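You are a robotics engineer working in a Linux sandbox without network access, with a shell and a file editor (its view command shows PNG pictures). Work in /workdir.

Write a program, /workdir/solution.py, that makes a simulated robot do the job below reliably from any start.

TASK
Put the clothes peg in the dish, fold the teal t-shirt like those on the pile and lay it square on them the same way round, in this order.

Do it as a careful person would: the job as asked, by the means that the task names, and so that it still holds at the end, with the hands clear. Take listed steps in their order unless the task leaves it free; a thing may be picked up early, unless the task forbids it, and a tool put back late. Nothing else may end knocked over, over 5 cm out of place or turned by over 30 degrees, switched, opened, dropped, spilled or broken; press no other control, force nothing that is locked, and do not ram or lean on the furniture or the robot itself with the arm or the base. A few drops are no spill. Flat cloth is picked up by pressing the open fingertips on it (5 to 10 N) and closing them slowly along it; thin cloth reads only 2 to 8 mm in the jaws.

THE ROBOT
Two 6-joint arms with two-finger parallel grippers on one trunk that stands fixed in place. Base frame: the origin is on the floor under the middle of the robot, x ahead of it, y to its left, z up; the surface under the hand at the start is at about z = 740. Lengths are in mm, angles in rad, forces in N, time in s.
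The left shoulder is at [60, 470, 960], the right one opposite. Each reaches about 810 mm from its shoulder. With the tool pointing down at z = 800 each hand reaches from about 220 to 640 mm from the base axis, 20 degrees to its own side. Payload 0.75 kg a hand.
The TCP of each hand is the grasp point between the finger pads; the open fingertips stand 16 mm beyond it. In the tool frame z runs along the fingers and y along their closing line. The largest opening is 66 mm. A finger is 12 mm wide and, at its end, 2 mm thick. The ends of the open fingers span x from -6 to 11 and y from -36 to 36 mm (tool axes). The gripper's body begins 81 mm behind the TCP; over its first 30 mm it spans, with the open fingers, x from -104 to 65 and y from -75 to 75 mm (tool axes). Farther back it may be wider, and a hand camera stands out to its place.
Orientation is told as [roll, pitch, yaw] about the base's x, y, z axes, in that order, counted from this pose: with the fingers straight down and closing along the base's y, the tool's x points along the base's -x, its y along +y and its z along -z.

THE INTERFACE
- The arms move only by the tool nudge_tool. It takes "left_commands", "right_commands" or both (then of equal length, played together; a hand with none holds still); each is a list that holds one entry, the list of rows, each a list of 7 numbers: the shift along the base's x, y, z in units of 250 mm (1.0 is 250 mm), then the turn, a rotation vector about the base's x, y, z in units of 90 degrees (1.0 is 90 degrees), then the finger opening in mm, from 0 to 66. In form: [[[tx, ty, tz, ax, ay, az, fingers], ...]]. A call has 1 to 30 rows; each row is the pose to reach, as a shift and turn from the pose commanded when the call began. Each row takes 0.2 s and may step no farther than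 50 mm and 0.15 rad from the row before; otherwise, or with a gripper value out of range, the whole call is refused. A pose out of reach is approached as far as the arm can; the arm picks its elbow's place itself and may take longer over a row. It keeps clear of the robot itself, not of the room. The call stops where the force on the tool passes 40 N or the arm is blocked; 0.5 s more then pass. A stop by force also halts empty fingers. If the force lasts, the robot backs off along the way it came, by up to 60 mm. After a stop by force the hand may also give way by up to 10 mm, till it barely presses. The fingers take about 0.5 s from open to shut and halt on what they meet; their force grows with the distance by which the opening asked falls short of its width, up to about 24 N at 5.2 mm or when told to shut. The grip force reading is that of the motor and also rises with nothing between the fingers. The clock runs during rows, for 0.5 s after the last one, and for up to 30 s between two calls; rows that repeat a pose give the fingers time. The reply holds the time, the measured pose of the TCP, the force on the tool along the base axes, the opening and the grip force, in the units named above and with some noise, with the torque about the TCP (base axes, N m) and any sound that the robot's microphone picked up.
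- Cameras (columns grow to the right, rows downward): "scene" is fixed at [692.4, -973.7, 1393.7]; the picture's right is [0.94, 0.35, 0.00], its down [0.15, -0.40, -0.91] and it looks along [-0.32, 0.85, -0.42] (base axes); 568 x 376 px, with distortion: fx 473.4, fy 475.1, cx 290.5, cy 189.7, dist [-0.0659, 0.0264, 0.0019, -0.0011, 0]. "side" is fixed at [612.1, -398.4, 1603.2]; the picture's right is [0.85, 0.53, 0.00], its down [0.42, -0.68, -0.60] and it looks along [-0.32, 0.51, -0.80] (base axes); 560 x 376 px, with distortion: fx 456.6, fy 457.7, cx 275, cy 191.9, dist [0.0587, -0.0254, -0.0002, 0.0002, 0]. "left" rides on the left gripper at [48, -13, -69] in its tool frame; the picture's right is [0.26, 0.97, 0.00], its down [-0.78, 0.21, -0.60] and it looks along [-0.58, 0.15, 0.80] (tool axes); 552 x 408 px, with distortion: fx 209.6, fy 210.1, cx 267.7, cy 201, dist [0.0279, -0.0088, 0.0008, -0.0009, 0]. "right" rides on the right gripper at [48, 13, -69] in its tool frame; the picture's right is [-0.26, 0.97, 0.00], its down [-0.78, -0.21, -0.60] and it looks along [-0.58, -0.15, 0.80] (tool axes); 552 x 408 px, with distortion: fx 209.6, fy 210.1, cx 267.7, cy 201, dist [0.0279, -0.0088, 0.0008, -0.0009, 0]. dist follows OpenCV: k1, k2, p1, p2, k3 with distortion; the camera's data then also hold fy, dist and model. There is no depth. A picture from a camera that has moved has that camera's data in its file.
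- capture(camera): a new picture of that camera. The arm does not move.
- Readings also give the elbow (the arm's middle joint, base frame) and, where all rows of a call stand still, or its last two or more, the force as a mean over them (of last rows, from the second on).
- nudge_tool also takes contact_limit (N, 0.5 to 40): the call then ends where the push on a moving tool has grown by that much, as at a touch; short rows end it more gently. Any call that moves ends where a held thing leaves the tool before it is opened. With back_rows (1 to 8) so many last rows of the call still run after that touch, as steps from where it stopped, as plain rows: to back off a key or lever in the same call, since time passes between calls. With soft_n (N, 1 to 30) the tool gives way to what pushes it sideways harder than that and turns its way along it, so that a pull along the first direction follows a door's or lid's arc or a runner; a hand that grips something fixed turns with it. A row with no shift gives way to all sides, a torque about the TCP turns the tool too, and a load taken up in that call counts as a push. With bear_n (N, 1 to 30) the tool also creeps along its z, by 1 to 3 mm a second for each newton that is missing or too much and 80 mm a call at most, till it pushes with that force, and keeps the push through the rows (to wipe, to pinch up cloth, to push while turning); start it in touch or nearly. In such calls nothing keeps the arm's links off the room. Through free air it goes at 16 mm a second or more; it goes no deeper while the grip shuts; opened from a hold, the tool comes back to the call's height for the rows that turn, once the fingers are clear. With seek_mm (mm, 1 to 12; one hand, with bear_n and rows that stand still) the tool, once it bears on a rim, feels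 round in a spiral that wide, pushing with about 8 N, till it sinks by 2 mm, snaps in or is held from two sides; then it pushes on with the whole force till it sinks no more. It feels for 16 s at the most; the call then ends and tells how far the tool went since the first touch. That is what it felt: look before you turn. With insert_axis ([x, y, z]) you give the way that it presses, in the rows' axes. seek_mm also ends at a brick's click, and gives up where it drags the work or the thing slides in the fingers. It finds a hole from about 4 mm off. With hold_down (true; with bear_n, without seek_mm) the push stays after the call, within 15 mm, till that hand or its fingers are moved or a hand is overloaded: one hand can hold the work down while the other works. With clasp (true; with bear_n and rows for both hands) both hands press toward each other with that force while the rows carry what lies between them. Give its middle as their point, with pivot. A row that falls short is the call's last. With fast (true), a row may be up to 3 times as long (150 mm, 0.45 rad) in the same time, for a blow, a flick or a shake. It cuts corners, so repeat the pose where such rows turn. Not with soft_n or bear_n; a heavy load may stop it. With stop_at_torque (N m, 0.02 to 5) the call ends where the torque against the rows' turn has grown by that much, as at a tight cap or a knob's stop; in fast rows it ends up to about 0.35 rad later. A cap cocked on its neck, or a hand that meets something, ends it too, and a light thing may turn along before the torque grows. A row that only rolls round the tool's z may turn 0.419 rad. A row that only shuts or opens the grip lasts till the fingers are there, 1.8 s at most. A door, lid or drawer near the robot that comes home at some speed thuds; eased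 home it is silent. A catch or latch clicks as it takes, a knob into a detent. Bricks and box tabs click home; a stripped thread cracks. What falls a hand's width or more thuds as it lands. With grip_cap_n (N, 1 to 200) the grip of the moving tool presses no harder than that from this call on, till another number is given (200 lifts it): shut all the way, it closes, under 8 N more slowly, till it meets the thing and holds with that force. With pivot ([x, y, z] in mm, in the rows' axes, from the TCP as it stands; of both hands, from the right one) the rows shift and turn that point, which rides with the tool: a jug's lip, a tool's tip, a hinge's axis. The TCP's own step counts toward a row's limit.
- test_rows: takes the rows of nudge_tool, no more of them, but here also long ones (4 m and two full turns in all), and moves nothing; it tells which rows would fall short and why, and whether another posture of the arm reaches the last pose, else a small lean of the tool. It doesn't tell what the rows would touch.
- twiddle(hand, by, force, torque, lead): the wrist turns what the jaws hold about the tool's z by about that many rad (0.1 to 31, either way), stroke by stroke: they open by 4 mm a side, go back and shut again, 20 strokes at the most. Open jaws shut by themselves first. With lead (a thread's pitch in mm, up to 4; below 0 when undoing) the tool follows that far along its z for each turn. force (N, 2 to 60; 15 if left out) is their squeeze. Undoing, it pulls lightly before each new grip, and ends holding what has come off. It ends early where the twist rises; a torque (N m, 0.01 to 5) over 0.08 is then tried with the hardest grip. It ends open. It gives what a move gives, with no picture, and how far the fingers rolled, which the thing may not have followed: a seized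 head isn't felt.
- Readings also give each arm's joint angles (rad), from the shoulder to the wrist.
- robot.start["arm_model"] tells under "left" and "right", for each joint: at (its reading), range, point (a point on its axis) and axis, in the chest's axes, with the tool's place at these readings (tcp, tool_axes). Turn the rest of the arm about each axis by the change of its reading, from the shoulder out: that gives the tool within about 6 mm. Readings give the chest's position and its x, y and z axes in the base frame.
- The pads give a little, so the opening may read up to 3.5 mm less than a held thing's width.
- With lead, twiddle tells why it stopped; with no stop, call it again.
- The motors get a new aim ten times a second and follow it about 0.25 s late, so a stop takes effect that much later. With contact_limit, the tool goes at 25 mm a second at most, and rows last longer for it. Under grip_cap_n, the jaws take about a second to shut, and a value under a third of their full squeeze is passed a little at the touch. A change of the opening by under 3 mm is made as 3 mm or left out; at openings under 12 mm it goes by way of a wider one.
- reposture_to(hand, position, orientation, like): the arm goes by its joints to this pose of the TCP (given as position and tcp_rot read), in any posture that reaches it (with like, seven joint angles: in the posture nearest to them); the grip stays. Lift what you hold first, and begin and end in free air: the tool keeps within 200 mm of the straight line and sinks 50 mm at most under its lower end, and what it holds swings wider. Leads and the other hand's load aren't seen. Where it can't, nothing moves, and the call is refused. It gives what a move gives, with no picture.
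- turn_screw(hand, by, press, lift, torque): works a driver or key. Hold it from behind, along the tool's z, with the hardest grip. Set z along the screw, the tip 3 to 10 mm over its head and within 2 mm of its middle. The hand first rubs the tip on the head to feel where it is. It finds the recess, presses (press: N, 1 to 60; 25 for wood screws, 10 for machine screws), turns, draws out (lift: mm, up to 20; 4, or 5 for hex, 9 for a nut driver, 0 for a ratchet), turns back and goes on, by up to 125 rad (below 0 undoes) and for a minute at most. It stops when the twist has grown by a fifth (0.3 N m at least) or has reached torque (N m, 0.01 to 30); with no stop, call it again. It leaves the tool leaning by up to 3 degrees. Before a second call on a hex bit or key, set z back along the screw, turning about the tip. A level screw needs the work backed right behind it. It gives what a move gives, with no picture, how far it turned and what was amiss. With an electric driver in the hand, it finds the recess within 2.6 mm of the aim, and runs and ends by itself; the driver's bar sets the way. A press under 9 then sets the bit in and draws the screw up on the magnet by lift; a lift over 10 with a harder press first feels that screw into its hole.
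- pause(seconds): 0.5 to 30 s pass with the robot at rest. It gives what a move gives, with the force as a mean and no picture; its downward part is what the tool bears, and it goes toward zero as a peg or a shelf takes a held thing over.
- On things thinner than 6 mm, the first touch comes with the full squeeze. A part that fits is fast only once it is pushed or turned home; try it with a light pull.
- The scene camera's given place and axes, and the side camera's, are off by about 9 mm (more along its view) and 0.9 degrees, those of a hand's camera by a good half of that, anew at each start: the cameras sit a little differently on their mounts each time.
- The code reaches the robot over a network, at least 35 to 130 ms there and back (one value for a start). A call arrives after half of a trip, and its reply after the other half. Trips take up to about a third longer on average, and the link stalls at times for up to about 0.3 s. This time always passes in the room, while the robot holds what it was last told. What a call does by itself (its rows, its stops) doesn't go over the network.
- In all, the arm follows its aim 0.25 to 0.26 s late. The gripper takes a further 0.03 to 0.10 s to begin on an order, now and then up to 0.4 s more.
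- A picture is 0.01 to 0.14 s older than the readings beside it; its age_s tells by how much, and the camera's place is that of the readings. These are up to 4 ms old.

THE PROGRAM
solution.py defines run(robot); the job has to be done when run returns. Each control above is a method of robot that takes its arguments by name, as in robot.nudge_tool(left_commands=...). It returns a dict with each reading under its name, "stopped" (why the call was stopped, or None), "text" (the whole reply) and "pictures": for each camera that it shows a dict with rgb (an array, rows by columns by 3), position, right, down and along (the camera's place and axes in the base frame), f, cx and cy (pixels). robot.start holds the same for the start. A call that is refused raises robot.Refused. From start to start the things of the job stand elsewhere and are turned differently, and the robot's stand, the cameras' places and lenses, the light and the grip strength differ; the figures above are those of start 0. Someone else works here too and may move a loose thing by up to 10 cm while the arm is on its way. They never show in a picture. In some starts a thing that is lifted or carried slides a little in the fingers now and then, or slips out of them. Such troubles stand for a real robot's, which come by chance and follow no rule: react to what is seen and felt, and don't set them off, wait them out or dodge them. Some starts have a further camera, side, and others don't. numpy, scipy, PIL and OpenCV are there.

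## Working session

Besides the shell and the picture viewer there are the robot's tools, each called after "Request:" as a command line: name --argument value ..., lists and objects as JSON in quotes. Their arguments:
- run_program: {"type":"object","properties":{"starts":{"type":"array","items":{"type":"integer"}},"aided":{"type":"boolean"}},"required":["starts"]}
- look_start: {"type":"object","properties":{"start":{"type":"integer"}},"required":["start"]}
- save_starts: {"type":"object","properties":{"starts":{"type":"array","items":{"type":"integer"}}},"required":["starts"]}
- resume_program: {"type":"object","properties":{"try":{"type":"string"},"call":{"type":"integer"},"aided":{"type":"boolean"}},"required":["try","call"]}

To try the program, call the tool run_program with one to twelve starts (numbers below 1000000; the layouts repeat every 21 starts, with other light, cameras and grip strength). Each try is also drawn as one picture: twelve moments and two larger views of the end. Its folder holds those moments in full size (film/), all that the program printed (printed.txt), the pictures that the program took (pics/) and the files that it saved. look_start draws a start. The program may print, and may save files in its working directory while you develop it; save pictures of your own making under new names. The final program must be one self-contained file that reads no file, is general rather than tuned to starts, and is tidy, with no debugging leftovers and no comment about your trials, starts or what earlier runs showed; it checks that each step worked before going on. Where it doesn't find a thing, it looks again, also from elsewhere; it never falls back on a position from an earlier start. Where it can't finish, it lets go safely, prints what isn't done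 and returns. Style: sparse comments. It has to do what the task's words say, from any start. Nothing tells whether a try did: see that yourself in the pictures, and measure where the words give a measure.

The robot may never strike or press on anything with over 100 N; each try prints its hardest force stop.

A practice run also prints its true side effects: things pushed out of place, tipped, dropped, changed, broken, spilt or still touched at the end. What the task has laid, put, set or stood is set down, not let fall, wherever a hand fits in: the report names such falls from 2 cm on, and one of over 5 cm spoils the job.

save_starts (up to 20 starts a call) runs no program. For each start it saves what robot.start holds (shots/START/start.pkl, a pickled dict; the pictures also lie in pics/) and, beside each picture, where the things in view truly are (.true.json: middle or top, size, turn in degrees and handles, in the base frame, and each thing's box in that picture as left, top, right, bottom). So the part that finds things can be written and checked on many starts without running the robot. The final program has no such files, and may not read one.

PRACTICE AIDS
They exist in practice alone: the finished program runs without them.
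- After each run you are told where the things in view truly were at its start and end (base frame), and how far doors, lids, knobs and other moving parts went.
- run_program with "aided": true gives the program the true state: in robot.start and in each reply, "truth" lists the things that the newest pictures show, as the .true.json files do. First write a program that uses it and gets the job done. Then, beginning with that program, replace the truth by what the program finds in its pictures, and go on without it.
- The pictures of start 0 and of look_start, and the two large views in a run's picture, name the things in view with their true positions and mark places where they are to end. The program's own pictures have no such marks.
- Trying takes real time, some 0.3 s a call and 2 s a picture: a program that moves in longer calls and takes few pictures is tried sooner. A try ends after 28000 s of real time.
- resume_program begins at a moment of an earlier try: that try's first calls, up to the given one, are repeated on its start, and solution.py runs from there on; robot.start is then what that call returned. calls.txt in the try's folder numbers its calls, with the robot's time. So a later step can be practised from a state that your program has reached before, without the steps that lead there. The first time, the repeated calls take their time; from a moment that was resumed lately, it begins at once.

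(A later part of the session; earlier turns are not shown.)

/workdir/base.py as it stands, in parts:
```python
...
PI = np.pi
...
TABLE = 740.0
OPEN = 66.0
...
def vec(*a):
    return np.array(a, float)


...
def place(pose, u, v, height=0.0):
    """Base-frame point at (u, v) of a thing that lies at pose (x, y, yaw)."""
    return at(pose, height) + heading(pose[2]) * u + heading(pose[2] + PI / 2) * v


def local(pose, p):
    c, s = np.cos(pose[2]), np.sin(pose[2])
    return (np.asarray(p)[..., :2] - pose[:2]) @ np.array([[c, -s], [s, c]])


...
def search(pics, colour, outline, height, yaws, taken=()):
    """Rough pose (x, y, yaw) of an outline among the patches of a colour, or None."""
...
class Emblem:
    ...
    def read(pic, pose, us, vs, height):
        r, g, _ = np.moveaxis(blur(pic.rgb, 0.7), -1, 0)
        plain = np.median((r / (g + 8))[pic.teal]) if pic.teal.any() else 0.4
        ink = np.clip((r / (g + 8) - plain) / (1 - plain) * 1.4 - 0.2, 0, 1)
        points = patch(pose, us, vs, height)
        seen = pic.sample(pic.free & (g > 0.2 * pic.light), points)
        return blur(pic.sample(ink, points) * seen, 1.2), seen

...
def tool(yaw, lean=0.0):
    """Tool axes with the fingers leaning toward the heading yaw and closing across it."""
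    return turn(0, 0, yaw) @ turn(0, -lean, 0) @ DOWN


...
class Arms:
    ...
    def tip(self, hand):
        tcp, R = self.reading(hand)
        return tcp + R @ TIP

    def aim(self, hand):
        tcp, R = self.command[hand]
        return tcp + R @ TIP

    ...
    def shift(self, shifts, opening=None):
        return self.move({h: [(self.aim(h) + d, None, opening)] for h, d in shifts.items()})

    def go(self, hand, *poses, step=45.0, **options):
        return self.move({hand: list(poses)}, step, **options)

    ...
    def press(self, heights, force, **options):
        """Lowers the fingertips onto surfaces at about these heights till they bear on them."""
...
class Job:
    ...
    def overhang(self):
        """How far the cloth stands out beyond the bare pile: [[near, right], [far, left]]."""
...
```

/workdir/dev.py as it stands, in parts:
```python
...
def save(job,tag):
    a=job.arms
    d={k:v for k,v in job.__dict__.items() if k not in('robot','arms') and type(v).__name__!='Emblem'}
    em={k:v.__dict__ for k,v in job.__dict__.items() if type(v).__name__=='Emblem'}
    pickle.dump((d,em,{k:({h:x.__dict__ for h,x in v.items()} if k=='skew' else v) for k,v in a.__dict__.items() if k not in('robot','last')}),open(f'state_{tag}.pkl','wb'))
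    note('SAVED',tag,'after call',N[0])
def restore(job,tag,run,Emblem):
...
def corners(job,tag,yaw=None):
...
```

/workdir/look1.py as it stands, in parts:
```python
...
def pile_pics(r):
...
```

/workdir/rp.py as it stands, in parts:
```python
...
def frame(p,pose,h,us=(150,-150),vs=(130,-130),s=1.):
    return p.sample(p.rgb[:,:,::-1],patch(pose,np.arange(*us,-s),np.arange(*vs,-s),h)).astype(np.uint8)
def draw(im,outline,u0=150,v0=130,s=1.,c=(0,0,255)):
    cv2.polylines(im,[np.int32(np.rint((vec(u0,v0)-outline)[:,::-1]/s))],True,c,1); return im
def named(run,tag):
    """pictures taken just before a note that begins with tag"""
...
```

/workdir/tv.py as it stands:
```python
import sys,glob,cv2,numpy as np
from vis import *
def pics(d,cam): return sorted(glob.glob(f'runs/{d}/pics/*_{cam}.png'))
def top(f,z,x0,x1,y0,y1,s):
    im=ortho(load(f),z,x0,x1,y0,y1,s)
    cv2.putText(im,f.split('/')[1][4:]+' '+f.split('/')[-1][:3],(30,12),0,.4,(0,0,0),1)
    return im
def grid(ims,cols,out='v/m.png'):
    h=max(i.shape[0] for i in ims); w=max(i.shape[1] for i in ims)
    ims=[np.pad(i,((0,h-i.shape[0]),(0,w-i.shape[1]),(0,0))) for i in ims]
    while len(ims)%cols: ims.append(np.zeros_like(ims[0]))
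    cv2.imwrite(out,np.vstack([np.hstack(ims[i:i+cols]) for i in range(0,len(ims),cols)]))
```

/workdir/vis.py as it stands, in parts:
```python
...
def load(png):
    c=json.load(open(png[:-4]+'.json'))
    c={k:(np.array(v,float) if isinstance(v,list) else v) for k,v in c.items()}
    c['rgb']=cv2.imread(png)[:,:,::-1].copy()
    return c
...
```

```bash
cd /workdir && cat st5.py | head -30; for r in $(grep -l "C patted" runs/*/notes.txt); do echo $r; grep -E "^    (C laid|C patted|packet|K )" $r | cut -c1-210; done | tail -42; grep -E "^    (C laid|K laid)" runs/026_start127/notes.txt
```

```text
import re,sys,os,numpy as np
nan=np.nan
for r in sorted(os.listdir('runs')):
    if not any(r.startswith(a) for a in sys.argv[1:]): continue
    L=open(f'runs/{r}/notes.txt').read().split('\n')
    g=lambda t:[l.split() for l in L if l.startswith('    '+t)]
    if not g('K laid'): continue
    P=[eval(l[-1]) for l in g('pinched')]; K=np.array(eval(g('K laid')[0][2])); C=np.array(eval(g('C laid')[0][2]))
    E=np.array(eval(g('edges')[-1][1])) if g('edges') else np.zeros((2,5))
    q=lambda a,b:next((k for k in K if k[0]*a>0 and k[1]*b>0),[nan,nan])
    off=g('off')
    print(r[:3],r[9:].ljust(4),'gap',P[1:],'edgeR',np.nanmax(E[1]),E[1,2],'farL',q(1,1)[1],'farR',q(1,-1)[1],'nearL',q(-1,1)[1],'nearR',q(-1,-1)[1],'nearU',q(-1,1)[0],q(-1,-1)[0],'hem',C[0,1],C[1,1],'neck',C[4,:2].round(),' '.join(off[0][1:]).replace('left:','').replace('right:','') if off else '')
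    C laid [[101,64,54],[91,-56,47],[38,6.3,46],[55,-32,58],[107,11,43]] 818 [66,66] [[359,240,-2.0],[358,241,-3.0]]
    K laid [[-95,-84],[103,-77],[95,103],[-100,87]] [-6.0,0.79] 0.29
    C patted [[102,62,55],[91,-56,47],[38,5.7,46],[56,-33,58],[107,9.9,43]] 819 [66,66] [[358,242,-1.00],[358,242,-3.0]]
    K patted [[-96,-85],[102,-78],[100,95],[-99,86]] [-5.0,-0.09] 0.28
    K end [[-98,-80],[102,-76],[100,98],[-99,88]] [-5.1,2.9] 0.28
runs/021_start34/notes.txt
    packet [324,241,0.08] [[12,0.54],0.04] 0.90 [[-6.0,-12],[12,10]]
    C laid [[81,33,48],[76,-61,46],[68,-28,48],[46,-41,72],[109,9.4,43]] 820 [66,66] [[319,239,4.0],[320,245,3.0]]
    K laid [[-95,-98],[101,-95],[104,91],[-101,86]] [-6.3,-4.6] 0.29
    C patted [[80,35,48],[76,-61,46],[68,-27,47],[46,-40,72],[109,11,43]] 820 [66,66] [[315,252,7.0],[318,251,4.0]]
    K patted [[-97,-99],[101,-92],[103,91],[-101,87]] [-6.6,-4.2] 0.29
    K end [[-97,-96],[100,-93],[104,92],[-101,87]] [-6.1,-2.9] 0.29
runs/021_start36/notes.txt
    packet [352,238,0.00] [[6.6,-9.6],0.06] 0.84 [[-4.0,-14],[6.0,12]]
    C laid [[105,64,56],[93,-55,50],[21,35,51],[64,6.0,58],[98,2.0,50]] 822 [66,66] [[353,242,0.00],[356,247,-2.0]]
    K laid [[-99,-87],[93,-95],[101,86],[-99,68]] [-8.0,-5.0] 0.27
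    C patted [[105,65,56],[92,-54,49],[21,35,51],[64,6.8,58],[98,2.6,48]] 822 [66,66] [[350,251,2.0],[355,249,-2.0]]
    K patted [[-99,-88],[94,-91],[100,87],[-100,69]] [-8.1,-3.7] 0.27
    K end [[-99,-85],[93,-89],[101,90],[-101,71]] [-9.1,-1.37] 0.27
runs/021_start65/notes.txt
    packet [362,241,0.03] [[12,-14],0.03] 0.84 [[4.0,-12],[14,-2.0]]
    C laid [[112,47,49],[111,-34,47],[41,3.3,46],[45,-63,64],[109,-7.9,52]] 814 [66,66] [[364,242,1.00],[365,246,-1.00]]
    K laid [[-95,-93],[103,-97],[104,88],[-92,76]] [2.9,-7.1] 0.26
    C patted [[112,47,49],[111,-35,47],[41,3.3,46],[45,-62,64],[109,-8.9,52]] 814 [66,66] [[364,240,1.00],[365,245,-1.00]]
    K patted [[-96,-92],[103,-95],[104,87],[-91,77]] [2.9,-7.1] 0.25
    K end [[-95,-92],[104,-93],[104,90],[-91,77]] [3.5,-5.4] 0.26
runs/022_start130/notes.txt
    packet [360,244,-0.01] [[7.5,4.9],0.12] 0.93 [[-12,-30],[10,12]] [365,249,0.06]
    C laid [[74,16,50],[61,-107,27],[84,-9.5,45],[31,-43,57],[103,14,43]] 817 [66,66] [[359,240,-1.00],[358,242,-4.0]]
    K laid [[-111,-83],[92,-113],[94,102],[-107,87]] [-12,-7.2] 0.31
    packet [360,244,-0.01] [[4.0,17],0.12] 0.93 [[-16,-16],[8.0,22]] [351,252,-0.01]
    C patted [[75,19,50],[59,-107,28],[85,-6.0,44],[32,-41,55],[103,17,43]] 818 [66,66] [[358,247,0.00],[358,244,-4.0]]
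    K patted [[-111,-81],[97,-92],[95,105],[-107,90]] [-11,-4.0] 0.31
    K end [[-111,-75],[98,-86],[94,111],[-107,96]] [-11,2.0] 0.31
runs/026_start143/notes.txt
    packet [354,251,0.00] [[4.7,-9.7],0.07] 0.94 [[-24,-24],[14,2.0]] [363,242,-0.04]
    C laid [[59,10,52],[57,-77,46],[38,-15,46],[54,-44,51],[107,-9.0,43]] 824 [66,66] [[351,246,0.00],[350,248,-2.0]]
    K laid [[-116,-86],[98,-98],[99,94],[-107,86]] [-16,-9.0] 0.30
    packet [354,251,0.00] [[4.4,-5.7],0.07] 0.93 [[-24,-16],[14,8.0]] [362,246,-0.02]
    C patted [[58,11,52],[57,-74,46],[37,-14,46],[53,-42,50],[106,-7.0,43]] 823 [66,66] [[351,248,0.00],[350,249,-2.0]]
    K patted [[-115,-86],[98,-95],[98,96],[-108,87]] [-16,-8.0] 0.30
    K end [[-116,-84],[98,-91],[96,102],[-110,89]] [-17,-3.7] 0.30
    C laid [[83,30,47],[59,-28,49],[38,-6.0,52],[43,-38,67],[100,32,43]] 821 [66,66] [[325,227,6.0],[326,236,4.0]]
    K laid [[-99,-83],[101,-65],[86,114],[-102,83]] [-14,3.5] 0.27
```

```bash
cd /workdir && cat look1.py; ls runs/026_start127 runs/026_start127/film | tr '\n' ' '; python3 - <<'E'
import json,glob
f=sorted(glob.glob('/workdir/shots/0/pics/*side.true.json'))[0]
t=json.load(open(f)); t=t if isinstance(t,list) else t.get('things',t)
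for q in t:
    if 't-shirt' in q['name']: print(q)
E
```

```text
import sys
from rp import *
def pile_pics(r):
    S={p.n:p for p in shots(r)}; L=open(f'runs/{r}/notes.txt').read().split('\n'); n=None; last=None; out={}
    for l in L:
        m=re.match(r'\[(\d+)\] pic',l)
        if m: n=int(m[1])
        if l.startswith('    pile') and l.split()[-1]!='None': last=(S[n],vec(*eval(l.split()[-1])))
        if l.startswith(('    packet','    patted')): last=(S[n],vec(*eval(l.split()[1])))
        m=re.match(r'    C (laid|patted|end)',l)
        if m: out[m[1]]=last
    return out
if __name__=='__main__':
    rows=[[],[],[]]
    for r in sys.argv[1:]:
        p=named(r,'strip'); z=np.zeros((9,9,3),np.uint8)
        rows[0].append(frame(p[-1],vec(438,28,.2),4,(250,-250),(150,-150),1.55) if p else z)
        P=pile_pics(r)
        for i,k in ((1,'laid'),(2,'patted')):
            im=frame(*P[k],55,(150,-150),(150,-150),1.55) if k in P else z.copy(); cv2.putText(im,r[9:],(5,15),0,.5,(255,255,255),1); rows[i].append(im)
    A=[]
    for q in rows: grid(q,8,'v/a.png'); A.append(cv2.imread('v/a.png'))
    w=max(i.shape[1] for i in A)
    cv2.imwrite('v/m.png',np.vstack([np.pad(i,((0,0),(0,w-i.shape[1]),(0,0))) for i in A]))
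runs/026_start127: calls.txt cam003.npy cam011.npy cam017.npy cam020.npy cam022.npy cam024.npy cam033.npy cam047.npy cam050.npy cam052.npy cam067.npy cam069.npy cam072.npy cam075.npy cam077.npy cam097.npy cam100.npy cam115.npy film film.png notes.txt pics printed.txt snap_end.png snap_laid.png snap_pushed.png snap_strip_side.json snap_strip_side.png solution.py state_laid.pkl state_pinched.pkl  runs/026_start127/film: 00_0s.png 01_12s.png 02_33s.png 03_47s.png 04_65s.png 05_79s.png 06_102s.png 07_115s.png 08_136s.png 09_160s.png 10_189s.png 11_203s.png {'name': 'teal t-shirt', 'centre': [468.0, 90.0, 742.0], 'corners': [[237.0, -76.0, 742.0], [583.0, -162.0, 743.0], [583.0, 342.0, 743.0], [237.0, 257.0, 742.0]], 'top_z': 748.0, 'own_corners': [[237.0, 257.0, 742.0], [237.0, -76.0, 742.0], [583.0, -162.0, 743.0], [583.0, 342.0, 743.0]], 'lies_open': 1.0, 'neck': [671.0, 90.0, 742.0], 'box': [205, 160, 447, 385]}
{'name': 'folded teal t-shirt', 'centre': [361.0, 442.0, 771.0], 'size': [189.0, 229.0, 21.0], 'yaw': -84.0, 'tilt': 0, 'foot_top_z': [761.0, 782.0], 'box': [314, 93, 411, 163]}
{'name': 'folded teal t-shirt', 'centre': [361.0, 448.0, 750.0], 'size': [189.0, 229.0, 21.0], 'yaw': -87.0, 'tilt': 0, 'foot_top_z': [738.0, 762.0], 'box': [311, 120, 408, 166]}
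```

View /workdir/runs/026_start127/film.png

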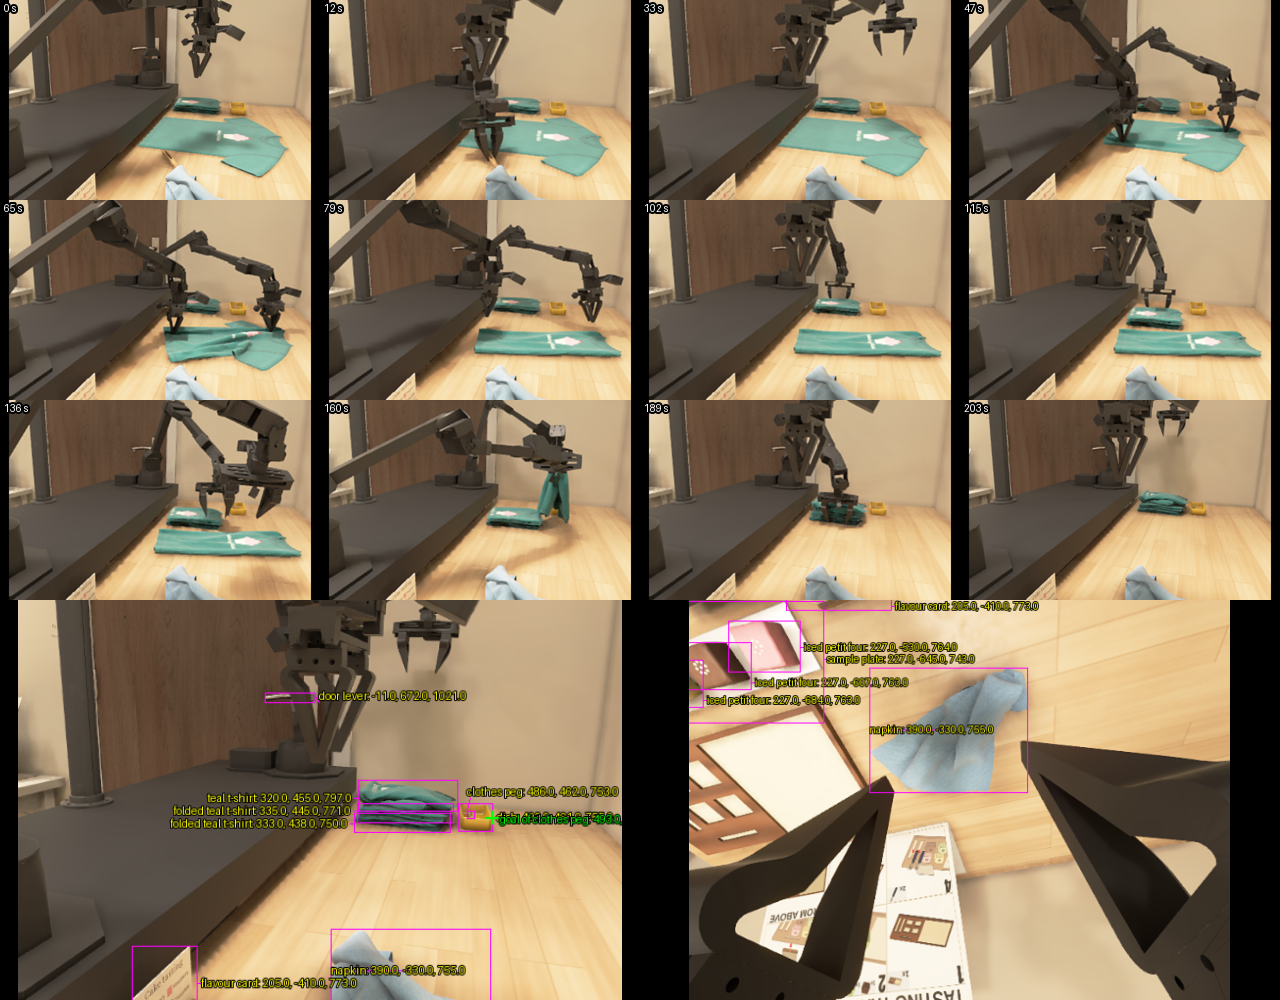

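```bash
cd /workdir && cat > look2.py <<'E'
import sys
from look1 import *
A=[];B=[]
for r in sys.argv[1:]:
    P=pile_pics(r); k='patted' if 'patted' in P else 'laid'
    im=frame(*P[k],55,(140,-140),(130,-130),.8); cv2.putText(im,r[9:],(5,15),0,.5,(255,255,255),1); A.append(im)
grid(A,4,'v/m.png')
E
python3 look2.py 026_start127 026_start130 026_start138 026_start142 026_start143 026_start145 026_start52 025_start30
```

```text
Traceback (most recent call last):
  File "/workdir/look2.py", line 6, in <module>
    im=frame(*P[k],55,(140,-140),(130,-130),.8); cv2.putText(im,r[9:],(5,15),0,.5,(255,255,255),1); A.append(im)
              ~^^^
KeyError: 'laid'
```

View /workdir/v/m.png

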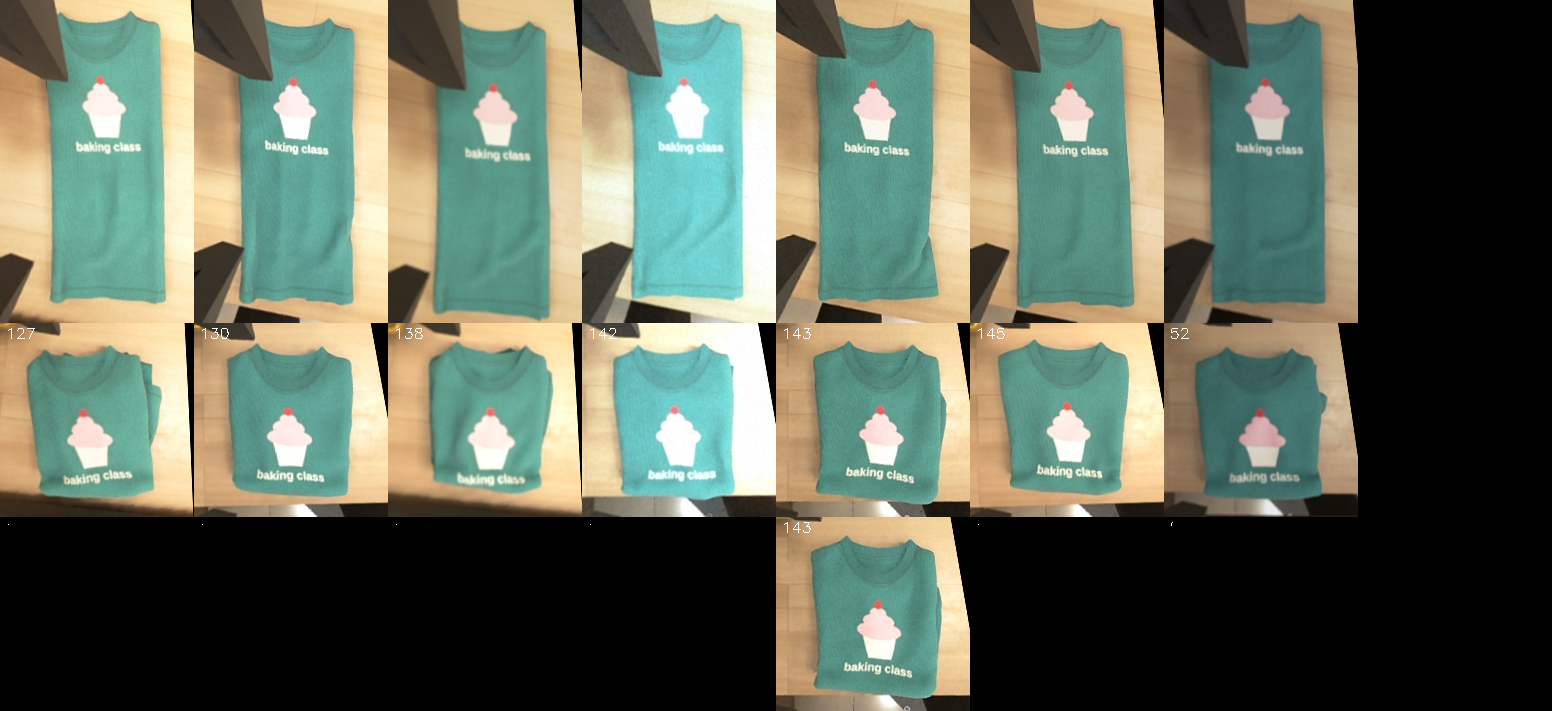

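```bash
cd /workdir && cat st6.py | cut -c1-220; echo ----; cat st7.py | cut -c1-220; echo ----; sed -n '/middle right/,/C laid/p' runs/026_start127/notes.txt | grep -v "look\|pic " | cut -c1-175
```

```text
import re,sys,os,numpy as np
rows=[]
for r in sorted(os.listdir('runs')):
    if not any(r.startswith(a) for a in sys.argv[1:]): continue
    L=open(f'runs/{r}/notes.txt').read().split('\n')
    k=[i for i,l in enumerate(L) if l.startswith('    middle right')]
    if not k: continue
    B=[]
    for l in L[k[0]+1:]:
        if l.startswith('    pinched'): break
        if l.startswith('['): B.append(l)
    last=max(i for i,l in enumerate(B) if 'press' in l)
    for h in 'lr':
        f=lambda l:(lambda m:m and [np.array(eval(x),float) for x in m.groups()])(re.search(r'\|'+h+r' (\S+) lag=(\S+) F=(\S+) gap=([\d.]+)',l))
        P=[f(l) for l in B[:last+1] if f(l)][-1]; C=f(B[last+1]); E=f(B[-1])
        if E and C: rows.append((float(E[3]),h,r[:3]+r[9:],int(P[0][2]),int(P[1][2]),int(P[2][2]),int(C[0][2]),int(C[1][2]),int(C[2][2]),np.round(C[0]-P[0])[:2].astype(int).tolist()))
rows.sort()
print('gap hand run | press z lag F | closed z lag F | drift')
for q in rows: print(*q,end=' ;  ' if rows.index(q)%2==0 else '\n')
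----
import glob,sys,numpy as np
R=[]
for f in sorted(glob.glob(f'runs/{sys.argv[1]}_*/notes.txt')):
    n={'left':0,'right':0}; o=[]
    for l in open(f):
        w=l.split()
        if w and w[0]=='RES': R.append((w[1]=='left',n[w[1]],*map(float,w[2:]))); n[w[1]]+=1; o.append(w[-1])
    print(f[9:18],' '.join(o))
R=np.array(R,float)
for k,name in enumerate(('left','order','u','inset','force','width')):
    print(name,[(int(v),int((R[:,k]==v).sum()),round(float(R[R[:,k]==v,-1].mean()),1),int((R[R[:,k]==v,-1]<4.35).sum())) for v in np.unique(R[:,k])])
for c in np.unique(R[:,3:6],axis=0): print(c, sorted(R[(R[:,3:6]==c).all(1),-1].tolist()))
----
    middle right [229,-21,0.18] 0.98 86
[78] pinch<take_cloth t=139 |l 431,75,760 lag=3,-6,2 F=-3,3,3 gap=59.5 |r 442,-45,769 lag=3,3,-7 F=-2,-1,2 gap=60.5
[79] press<pinch t=140 |l 433,73,750 lag=1,-5,-4 F=-4,3,6 gap=59.3 |r 443,-44,747 lag=1,1,-9 F=-1,-1,4 gap=60.2
[80] press<pinch t=141 |l 435,71,750 lag=-1,-3,-9 F=-5,5,12 gap=59.1 |r 445,-41,746 lag=0,-1,-17 F=-4,-4,11 gap=59.9
[81] pinch<take_cloth t=151 |l 439,68,750 lag=-6,0,-11 F=0,1,11 gap=7.0 |r 448,-39,746 lag=-3,-3,-18 F=-3,-3,11 gap=7.3
[82] pinch<take_cloth t=152 |l 429,75,773 lag=4,-6,16 F=3,-3,-3 gap=6.8 |r 440,-47,779 lag=4,5,10 F=8,6,-4 gap=6.6
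    pinched left:[435,71,740] right:[445,-41,740] [] [6.8,6.6]
    off left:1.40 right:0.10 56
    SAVED pinched after call 82
[83] draw_over_pile<fold_onto_pile t=157 |l 496,300,992 lag=4,1,3 F=-7,0,-1 gap=6.6 |r 505,189,988 lag=2,-1,7 F=-4,-7,5 gap=6.4
[84] follow<draw_over_pile t=159 |l 484,300,975 lag=0,0,8 F=8,1,-2 gap=6.6 |r 488,190,977 lag=4,-3,10 F=-7,-7,3 gap=6.4
[85] follow<draw_over_pile t=160 |l 470,300,962 lag=0,-1,6 F=7,0,-2 gap=6.6 |r 473,188,966 lag=4,-2,5 F=-8,-7,2 gap=6.4
[86] follow<draw_over_pile t=161 |l 435,298,944 lag=-1,-2,4 F=6,0,-2 gap=6.6 |r 438,186,943 lag=4,-2,4 F=-11,-11,1 gap=6.4
[87] follow<draw_over_pile t=162 |l 389,294,919 lag=1,-2,2 F=5,2,-2 gap=6.6 |r 397,178,901 lag=0,2,20 F=10,13,-4 gap=6.4
[88] follow<draw_over_pile t=164 |l 344,291,890 lag=1,-2,0 F=5,1,-3 gap=6.6 |r 353,175,889 lag=-1,2,19 F=8,10,-4 gap=6.4
[89] follow<draw_over_pile t=165 |l 302,288,861 lag=0,-2,-2 F=4,0,-3 gap=6.6 |r 309,170,861 lag=-0,3,16 F=6,9,-6 gap=6.4
[90] follow<draw_over_pile t=166 |l 266,285,832 lag=1,-1,-3 F=4,-0,-4 gap=6.6 |r 270,165,830 lag=4,6,17 F=2,4,-4 gap=6.4
[91] follow<draw_over_pile t=167 |l 235,282,807 lag=1,-1,-4 F=3,-2,-2 gap=6.6 |r 241,163,823 lag=2,5,0 F=-2,-10,1 gap=6.4
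[92] follow<draw_over_pile t=167 |l 233,283,802 lag=-1,-2,-6 F=2,1,4 gap=6.6 |r 243,165,807 lag=-4,3,-6 F=0,1,2 gap=6.2
[93] let_go<draw_over_pile t=169 |l 227,284,864 lag=5,-3,2 F=0,2,-4 gap=29.6 |r 240,160,849 lag=-0,8,21 F=0,-0,-4 gap=30.3
[94] draw_over_pile<fold_onto_pile t=171 |l 308,428,940 lag=5,2,-0 F=-4,-2,-2 gap=65.7 |r 344,31,932 lag=-0,0,8 F=6,8,-0 gap=66.0
[95] park<see t=174 |r 330,-327,987 lag=0,-3,-7 F=5,2,1 gap=66.0
[96] overview<see t=179 |l 361,249,1088 lag=1,-3,1 F=-5,4,-4 gap=65.7
    pile [330,226,0.11] [329,240,0.20] [324,231,0.13]
    packet [330,226,0.11] [[7.5,17],0.15] 0.87 [[-14,-8.0],[8.0,18]] [324,231,0.13]
    C laid [[83,30,47],[59,-28,49],[38,-6.0,52],[43,-38,67],[100,32,43]] 821 [66,66] [[325,227,6.0],[326,236,4.0]]
```

```bash
cd /workdir && cat > st8.py <<'E'
import re,sys,os,numpy as np
from base import local,vec
rows=[];names=[]
def H(l,h):
    m=re.search(r'\|'+h+r' (\S+) lag=(\S+)',l); return np.array(eval(m[1]),float),np.array(eval(m[2]),float)
for r in sorted(os.listdir('runs')):
    if not any(r.startswith(a) for a in sys.argv[1:]): continue
    L=open(f'runs/{r}/notes.txt').read().split('\n')
    g=lambda t:[l.split() for l in L if l.startswith('    '+t)]
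    F=[l for l in L if 'follow<draw' in l]
    if not g('K laid') or len(F)<8 or not g('landing left') or not g('middle left'): continue
    K=np.array(eval(g('K laid')[0][2])); C=np.array(eval(g('C laid')[0][2])); P=eval(g('C laid')[0][-1])[0]
    pose=vec(P[0],P[1],np.radians(P[2]))
    try: ll,lr=(vec(*eval(g('landing '+h)[-1][3])) for h in('left','right'))
    except Exception: continue
    k=max(i for i,l in enumerate(L) if 'press<pinch' in l); pl=L[k]
    if '|l' not in pl or '|r' not in pl: continue
    dz0=H(pl,'l')[0][2]-H(pl,'r')[0][2]
    T=np.array([[np.r_[local(pose,H(l,h)[0]),H(l,h)[0][2]] for h in 'lr'] for l in F]); d=T[:,0]-T[:,1]; m=T.mean(1)
    q=lambda a,b:next((k for k in K if k[0]*a>0 and k[1]*b>0),[np.nan]*2)
    near=(q(-1,1)[1]+q(-1,-1)[1])/2; far=(q(1,1)[1]+q(1,-1)[1])/2
    off=[float(w.split(':')[1]) for w in g('off')[0][1:3]]
    ml,mr=(vec(*eval(g('middle '+h)[-1][2])) for h in('left','right'))
    rows.append([C[4,1],far,(C[0,1]+C[1,1])/2,near,q(-1,1)[0]-q(-1,-1)[0],d[:3,2].mean(),dz0,d[:3,0].mean(),d[-3:,0].mean(),m[:3,1].mean(),m[-2:,1].mean(),local(pose,ll)[0]-local(pose,lr)[0],local(pose,(ll+lr)/2)[1],off[0]-off[1],100*(ml[2]-mr[2]),local(mr,ml)[0],d[:3,1].mean()]); names.append(r[:3]+r[9:])
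R=np.array(rows); cols='neck far hem near nearDu dz dz0 du0 du1 v0 v1 landDu landV offD yawD midDu span'.split()
ok=~np.isnan(R).any(1); R=R[ok]; print(len(R))
print('      '+' '.join(f'{c:>6}' for c in cols)); print('mean  '+' '.join(f'{x:6.1f}' for x in R.mean(0))); print('sd    '+' '.join(f'{x:6.1f}' for x in R.std(0)))
Cc=np.corrcoef(R.T)
for i in range(5): print(f'{cols[i]:6}'+' '.join(f'{x:6.2f}' for x in Cc[i]))
np.save('v/R.npy',R)
E
python3 st8.py 018 019 020 021 022 026
```

```text
6
        neck    far    hem   near nearDu     dz    dz0    du0    du1     v0     v1 landDu  landV   offD   yawD  midDu   span
mean     5.8    7.8   -8.7   -0.2    5.0    2.8    0.2    9.7    7.4   -1.2    1.7   -1.2    1.5    3.3   -2.0   -0.0  112.4
sd      14.5    9.4   15.0    1.5    5.2    3.7    4.5    4.4    5.0    4.5    3.9    4.6    3.9    1.8    2.7    5.5    5.2
neck    1.00   0.97   0.74   0.39  -0.68  -0.63  -0.12  -0.66  -0.69   0.75   0.80   0.32   0.74  -0.78  -0.36   0.22  -0.39
far     0.97   1.00   0.78   0.39  -0.70  -0.65  -0.04  -0.65  -0.65   0.74   0.81   0.26   0.76  -0.61  -0.50   0.22  -0.46
hem     0.74   0.78   1.00   0.33  -0.53  -0.34  -0.44  -0.91  -0.82   0.97   0.97  -0.32   0.99  -0.49  -0.74  -0.33  -0.80
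near    0.39   0.39   0.33   1.00   0.32  -0.35  -0.15  -0.58  -0.65   0.18   0.22  -0.21   0.37  -0.36  -0.02  -0.00   0.23
nearDu -0.68  -0.70  -0.53   0.32   1.00   0.60   0.14   0.19   0.29  -0.60  -0.61  -0.31  -0.51   0.44   0.33  -0.05   0.55
```

```bash
cd /workdir && for k in 017 018 019 020 021 022 025; do r=$(ls -d runs/${k}_* | head -1); echo $r $(grep -c "follow<draw" $r/notes.txt) $(grep -c "landing left" $r/notes.txt) $(grep -c "K laid" $r/notes.txt) $(grep -c "middle left" $r/notes.txt); grep -E "^    (landing|C laid)" $r/notes.txt | cut -c1-160; done; grep -n "way = \[" -A1 runs/0{17,18,19,20,21,22,26}_*/solution.py | grep "way = " | awk -F: '{print substr($1,6,3), $3}' | uniq
```

```text
runs/017_start24 0 1 0 1
    landing left [303,236,-0.03] [296,247,-0.04] 0.99
    landing right [303,236,-0.03] [295,237,-0.03] 0.99
    C laid [[90,-3.9,47],[40,-82,53],[53,16,59],[52,-39,53],[130,12,45]] 823 [66,66] [[295,239,-2.0],[294,239,-4.0]]
runs/018_start24 0 1 0 1
    landing left [346,232,0.08] [333,243,0.08] 0.99
    landing right [346,232,0.08] [334,229,0.08] 0.99
    C laid [[91,16,50],[50,-75,43],[79,-27,45],[38,-33,56],[102,24,50]] 820 [66,66] [[333,234,5.0],[336,244,3.0]]
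runs/019_start24 0 1 1 1
    landing left [325,227,0.05] [315,238,0.05] 0.99
    landing right [325,227,0.05] [316,226,0.05] 0.99
    C laid [[96,31,47],[85,-63,46],[53,-4.8,46],[64,-34,60],[112,16,43]] 820 [66,66] [[313,230,3.0],[314,235,2.0]]
runs/020_start24 0 1 0 1
    landing left [319,233,0.02] [318,242,0.03] 0.99
    landing right [319,233,0.02] [317,229,0.02] 0.99
runs/021_start24 0 1 1 1
    landing left [316,225,0.02] [315,239,0.04] 0.99
    landing right [316,225,0.02] [315,224,0.01] 0.99
    C laid [[104,42,46],[94,-66,49],[55,-0.96,55],[57,-37,65],[101,14,44]] 819 [66,66] [[314,230,1.00],[314,234,0.00]]
runs/022_start126 0 1 1 1
    landing left [365,238,0.04] [364,231,0.06] 0.99
    landing right [365,238,0.04] [364,229,0.03] 0.99
    C laid [[92,32,47],[77,-24,53],[46,4.6,46],[39,-56,68],[101,-8.3,43]] 816 [66,66] [[361,235,3.0],[363,246,1.00]]
runs/025_start130 0 0 0 0
017         way = [(160, 240), (145, 222), (110, 203), (65, 178), (20, 148), (-20, 118, 0.25), (-55, 90, 0.6), (-82, 66, 1), (-85, 60, 1)]
018         way = [(160, 240), (145, 222), (110, 203), (65, 178), (20, 148), (-20, 118, 0.25), (-58, 90, 0.6), (-88, 66, 1), (-92, 60, 1)]
019         way = [(160, 240), (145, 222), (110, 203), (65, 178), (20, 148), (-20, 118, 0.25), (-55, 90, 0.6), (-83, 66, 1), (-86, 60, 1)]
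020         way = [(160, 240), (145, 222), (110, 203), (65, 178), (20, 148), (-20, 118, 0.25), (-55, 90, 0.6), (-83, 66, 1), (-86, 60, 1)]
021         way = [(160, 240), (145, 222), (110, 203), (65, 178), (20, 148), (-20, 118, 0.25), (-55, 90, 0.6), (-83, 66, 1), (-86, 60, 1)]
022         way = [(160, 243), (145, 224), (110, 204), (65, 179), (20, 150), (-25, 120, 0.25), (-62, 92, 0.6),
026         way = [(160, 240), (145, 221), (110, 202), (65, 177), (20, 148), (-23, 118, 0.25), (-59, 91, 0.6),
```

```bash
cd /workdir && grep -E "fold_onto|draw|follow" runs/021_start24/notes.txt | cut -c1-60 | head -12; sed -i "s/F=\[l for l in L if 'follow<draw' in l\]/F=[l for l in L if re.search('follow<(draw|fold_onto|drape|lay_on)',l)]/" st8.py; python3 st8.py 018 019 020 021 022 026
```

```text
[86] sight_landing<fold_onto_pile t=149 |l 247,313,865 lag=-
[88] sight_landing<fold_onto_pile t=151 |l 397,195,890 lag=5
[89] sight_landing<fold_onto_pile t=154 |r 249,127,861 lag=-
[91] sight_landing<fold_onto_pile t=157 |r 476,-165,894 lag=
[101] fold_onto_pile t=183 |l 486,295,991 lag=3,2,4 F=-7,0,0
[102] follow<fold_onto_pile t=184 |l 474,296,976 lag=-0,1,7 
[103] follow<fold_onto_pile t=185 |l 459,296,964 lag=0,1,5 F
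[105] follow<fold_onto_pile t=186 |l 425,295,946 lag=-1,1,3 
[106] follow<fold_onto_pile t=188 |l 380,294,921 lag=-1,0,-0
[107] follow<fold_onto_pile t=189 |l 336,294,889 lag=-1,-1,-
[108] follow<fold_onto_pile t=190 |l 295,294,861 lag=-1,-1,-
[109] follow<fold_onto_pile t=191 |l 259,291,831 lag=-0,1,-4
22
        neck    far    hem   near nearDu     dz    dz0    du0    du1     v0     v1 landDu  landV   offD   yawD  midDu   span
mean     4.8    2.6  -12.1   -3.0    3.1    3.5   -0.0    6.8    5.0   -1.5   -1.4   -1.2   -0.2    2.1   -0.9   -0.1  117.0
sd      11.1   13.0   18.8    4.0    6.2    5.1    2.6    5.0    4.8    6.0    4.7    3.6    4.6    2.1    1.9    5.6   10.7
neck    1.00   0.37  -0.12   0.20  -0.24  -0.33  -0.12  -0.31  -0.41   0.30   0.39   0.32   0.39  -0.20  -0.15   0.10  -0.07
far     0.37   1.00   0.44   0.19  -0.50   0.10   0.07  -0.16  -0.25   0.61   0.52   0.05   0.63  -0.07  -0.27   0.40  -0.15
hem    -0.12   0.44   1.00   0.09  -0.43   0.44   0.09  -0.08  -0.11   0.53   0.39   0.03   0.40   0.03  -0.36   0.01  -0.23
near    0.20   0.19   0.09   1.00   0.12   0.28   0.04   0.09  -0.04   0.36   0.69  -0.05   0.60   0.07  -0.04   0.11  -0.38
nearDu -0.24  -0.50  -0.43   0.12   1.00  -0.25  -0.02   0.31   0.39  -0.67  -0.24  -0.22  -0.43   0.22  -0.13  -0.10   0.00
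```

```bash
cd /workdir && grep "SAVED" runs/026_*/notes.txt | cut -c10-; tail -4 runs/026_start127/calls.txt | cut -c1-100; sed -n '97,100p' runs/026_start127/calls.txt | cut -c1-100
cat > exp11.py <<'E'

def stroke(self, way, force, v=35):
    arms, pose = self.arms, self.bare[0]
    side = np.sign(way)
    fold = place(pose, -100, 0)
    def spot(angle, height):
        p = (*fold[:2], pose[2] + angle)
        return place(p, 150, side * v, height), tool(p[2] + PI / 2), OPEN
    arms.go("left", spot(-way / 400, 130), spot(-way / 400, 80))
    arms.press({"left": 50}, force)
    z, start = arms.aim("left")[2] - TABLE, local(pose, arms.tip("left"))[1]
    extra = 0
    for _ in range(3):
        arms.go("left", spot((way / 2 + extra) / 200, z), step=6)
        left = 0.75 * way - (local(pose, arms.tip("left"))[1] - start)
        if left * side < 2: break
        extra += left * 1.3
    arms.shift({"left": (0, 0, 70)})

def run(robot):
    job = Job(robot); dev.restore(job, 'laid', '026', Emblem); job.has_side = True
    job.arms.last = robot.pause(seconds=0.5)
    for way, force in ((-22, 6), (22, 6), (-22, 10)):
        stroke(job, way, force)
        job.overhang(); dev.corners(job, 'patted'); os.rename('snap_patted.png', f'snap_{way}_{force}.png')
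import os
E
cat base.py exp11.py > solution.py
```

```text
start127/notes.txt:    SAVED pinched after call 82
start127/notes.txt:    SAVED laid after call 98
start130/notes.txt:    SAVED pinched after call 98
start130/notes.txt:    SAVED laid after call 114
start138/notes.txt:    SAVED pinched after call 118
start138/notes.txt:    SAVED laid after call 134
start142/notes.txt:    SAVED pinched after call 81
start142/notes.txt:    SAVED laid after call 97
start143/notes.txt:    SAVED pinched after call 97
start143/notes.txt:    SAVED laid after call 113
start145/notes.txt:    SAVED pinched after call 101
start145/notes.txt:    SAVED laid after call 117
start52/notes.txt:    SAVED pinched after call 118
start52/notes.txt:    SAVED laid after call 134
113 201.2 s capture
114 203.0 s nudge_tool
115 203.1 s capture
116 203.5 s capture
97 178.8 s capture
98 179.5 s capture
99 181.7 s nudge_tool
100 181.7 s capture
```

Request:
resume_program --try "runs/026_start127" --call 98 --aided true

```text
start 127: the program ran to its end; ended at 212 s after 30 calls; force stops 0; side effects: class pile was pushed out of place; picture: runs/028_start127/film.png
truly, at the start (base frame, mm): clothes peg middle [304.0, -147.0, 748.0], turned 124.0 degrees; class dish top [495.0, 460.0, 745.0], turned -90.0 degrees; teal t-shirt middle [418.0, 90.0, 742.0], its own corners (two of the hem, then the upper outer ends) [[187.0, 256.0, 742.0], [187.0, -77.0, 742.0], [533.0, -163.0, 743.0], [533.0, 342.0, 743.0]], the middle of its top edge [621.0, 90.0, 742.0], 100% lying open; folded teal t-shirt middle [309.0, 442.0, 771.0], turned -86.0 degrees; folded teal t-shirt middle [310.0, 447.0, 750.0], turned -89.0 degrees; napkin middle [390.0, -330.0, 755.0], its own corners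 [[386.0, -238.0, 741.0], [346.0, -324.0, 741.0], [384.0, -487.0, 741.0], [519.0, -301.0, 741.0]], 31% lying open; dish middle [495.0, 460.0, 755.0], turned -90.0 degrees
truly, at the end (base frame, mm): clothes peg middle [486.0, 462.0, 753.0], turned 92.0 degrees; class dish top [493.0, 461.0, 745.0], turned -88.0 degrees; teal t-shirt middle [312.0, 225.0, 795.0], its own corners (two of the hem, then the upper outer ends) [[403.0, 265.0, 787.0], [393.0, 195.0, 785.0], [361.0, 222.0, 787.0], [373.0, 189.0, 796.0]], the middle of its top edge [423.0, 260.0, 783.0], 28% lying open; napkin middle [390.0, -330.0, 755.0], its own corners [[386.0, -238.0, 741.0], [346.0, -324.0, 741.0], [384.0, -487.0, 741.0], [519.0, -301.0, 741.0]], 31% lying open; flavour card middle [205.0, -410.0, 773.0], turned -90.0 degrees; folded teal t-shirt middle [325.0, 227.0, 771.0], turned -84.0 degrees; iced petit four middle [227.0, -530.0, 764.0], turned -96.0 degrees; folded teal t-shirt middle [326.0, 236.0, 750.0], turned -86.0 degrees; iced petit four middle [227.0, -607.0, 763.0], turned -92.0 degrees; sample plate middle [227.0, -645.0, 743.0], turned -90.0 degrees; dish middle [493.0, 461.0, 755.0], turned -88.0 degrees; iced petit four middle [227.0, -684.0, 763.0], turned -86.0 degrees
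truly, parts that move: door lever turns from 0 (shut) to 40 (open) degrees: -0 at the start, -0 to -0 on the way, -0 at the end
```

```bash
cd /workdir && grep -E "stroke|packet|C patted|K patted" runs/028_start127/notes.txt | cut -c1-150; cat > look3.py <<'E'
import sys
from rp import *
A=[]
for r in sys.argv[1:]:
    G=[vec(*eval(l.split()[1])) for l in open(f'runs/{r}/notes.txt') if l.startswith('    packet')]
    for p,g in zip(named(r,'packet'),G):
        im=frame(p,g,55,(140,-140),(130,-130),1.1); cv2.putText(im,r[:3]+r[9:],(5,15),0,.5,(255,255,255),1); A.append(im)
grid(A,6,'v/m.png')
E
python3 look3.py 026_start127 028_start127
```

```text
[1] stroke t=183 |l 384,208,823 lag=1,-2,-3 F=1,0,1 gap=65.7
[2] press<stroke t=184 |l 385,207,792 lag=-1,-2,-7 F=0,2,10 gap=65.9
[3] stroke t=185 |l 386,200,791 lag=-3,-12,-6 F=-5,9,13 gap=65.9
[4] stroke t=186 |l 386,193,791 lag=-6,-14,-6 F=-4,10,12 gap=65.7
[5] stroke t=187 |l 386,191,791 lag=-6,-14,-6 F=-3,9,12 gap=65.7
[6] stroke t=188 |l 376,183,844 lag=4,-6,11 F=1,0,-4 gap=65.7
    packet [330,226,0.11] [[9.0,9.1],0.12] 0.90 [[-14,-12],[10,14]] [326,229,0.14]
    C patted [[83,25,47],[64,-34,46],[36,-6.9,50],[43,-45,59],[102,21,43]] 819 [66,66] [[325,227,6.0],[326,236,4.0]]
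    K patted [[-100,-85],[101,-76],[91,106],[-99,83]] [-12,-0.73] 0.28
[11] stroke t=193 |l 378,261,824 lag=0,-2,-4 F=1,0,2 gap=65.7
[12] press<stroke t=195 |l 379,261,790 lag=-1,-2,-6 F=0,0,7 gap=65.7
[13] stroke t=196 |l 374,268,790 lag=-2,6,-6 F=7,-5,6 gap=65.1
[14] stroke t=197 |l 371,275,789 lag=-2,7,-6 F=5,-6,6 gap=65.3
[15] stroke t=198 |l 362,284,846 lag=7,-2,8 F=-1,-1,-3 gap=65.7
    packet [330,226,0.11] [[7.5,17],0.15] 0.88 [[-16,-10],[10,16]] [323,230,0.13]
    C patted [[80,35,47],[64,-31,45],[36,-4.8,47],[44,-36,59],[100,35,43]] 820 [66,66] [[325,227,6.0],[326,236,4.0]]
    K patted [[-99,-83],[104,-63],[84,113],[-105,82]] [-14,3.5] 0.28
[20] stroke t=203 |l 385,208,825 lag=-0,-3,-5 F=1,0,2 gap=65.7
[21] press<stroke t=204 |l 385,208,791 lag=-1,-2,-8 F=-2,2,12 gap=66.0
[22] stroke t=206 |l 386,201,790 lag=-4,-13,-7 F=-6,10,16 gap=66.0
[23] stroke t=207 |l 387,194,790 lag=-6,-15,-7 F=-5,10,14 gap=65.9
[24] stroke t=208 |l 387,192,791 lag=-7,-16,-7 F=-3,10,14 gap=65.7
[25] stroke t=208 |l 376,182,842 lag=4,-5,11 F=1,-0,-4 gap=65.7
    packet [330,226,0.11] [[11,7.1],0.09] 0.90 [[-14,-14],[10,12]] [326,228,0.14]
    C patted [[82,30,47],[64,-39,45],[35,-8.7,47],[44,-43,56],[101,23,43]] 819 [66,66] [[325,227,6.0],[326,236,4.0]]
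    K patted [[-100,-85],[101,-76],[89,107],[-102,83]] [-13,-0.63] 0.28
```

View /workdir/v/m.png

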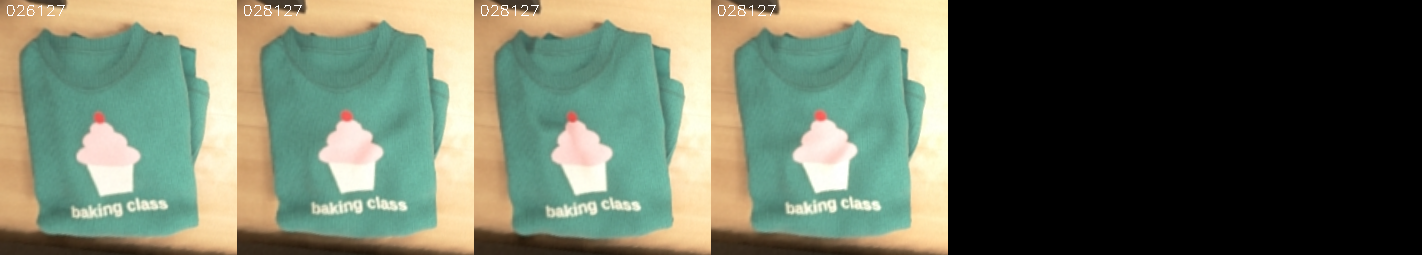

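```bash
cd /workdir && cat > look4.py <<'E'
import sys,os
from rp import *
A=[]
for r in sorted(os.listdir('runs')):
    if not any(r.startswith(a) for a in sys.argv[1:]): continue
    G=[vec(*eval(l.split()[1])) for l in open(f'runs/{r}/notes.txt') if l.startswith('    packet')]
    for p,g in list(zip(named(r,'packet'),G))[:1]:
        im=frame(p,g,48,(135,-135),(130,-130),1.35); cv2.putText(im,r[:3]+' '+r[9:],(5,12),0,.45,(255,255,255),1)
        draw(im,np.array([(110,90),(110,-90),(-110,-90),(-110,90)]),135,130,1.35); A.append(im)
grid(A,8,'v/m.png')
E
python3 look4.py 019 021 022 026
```

```text
(no output)
```

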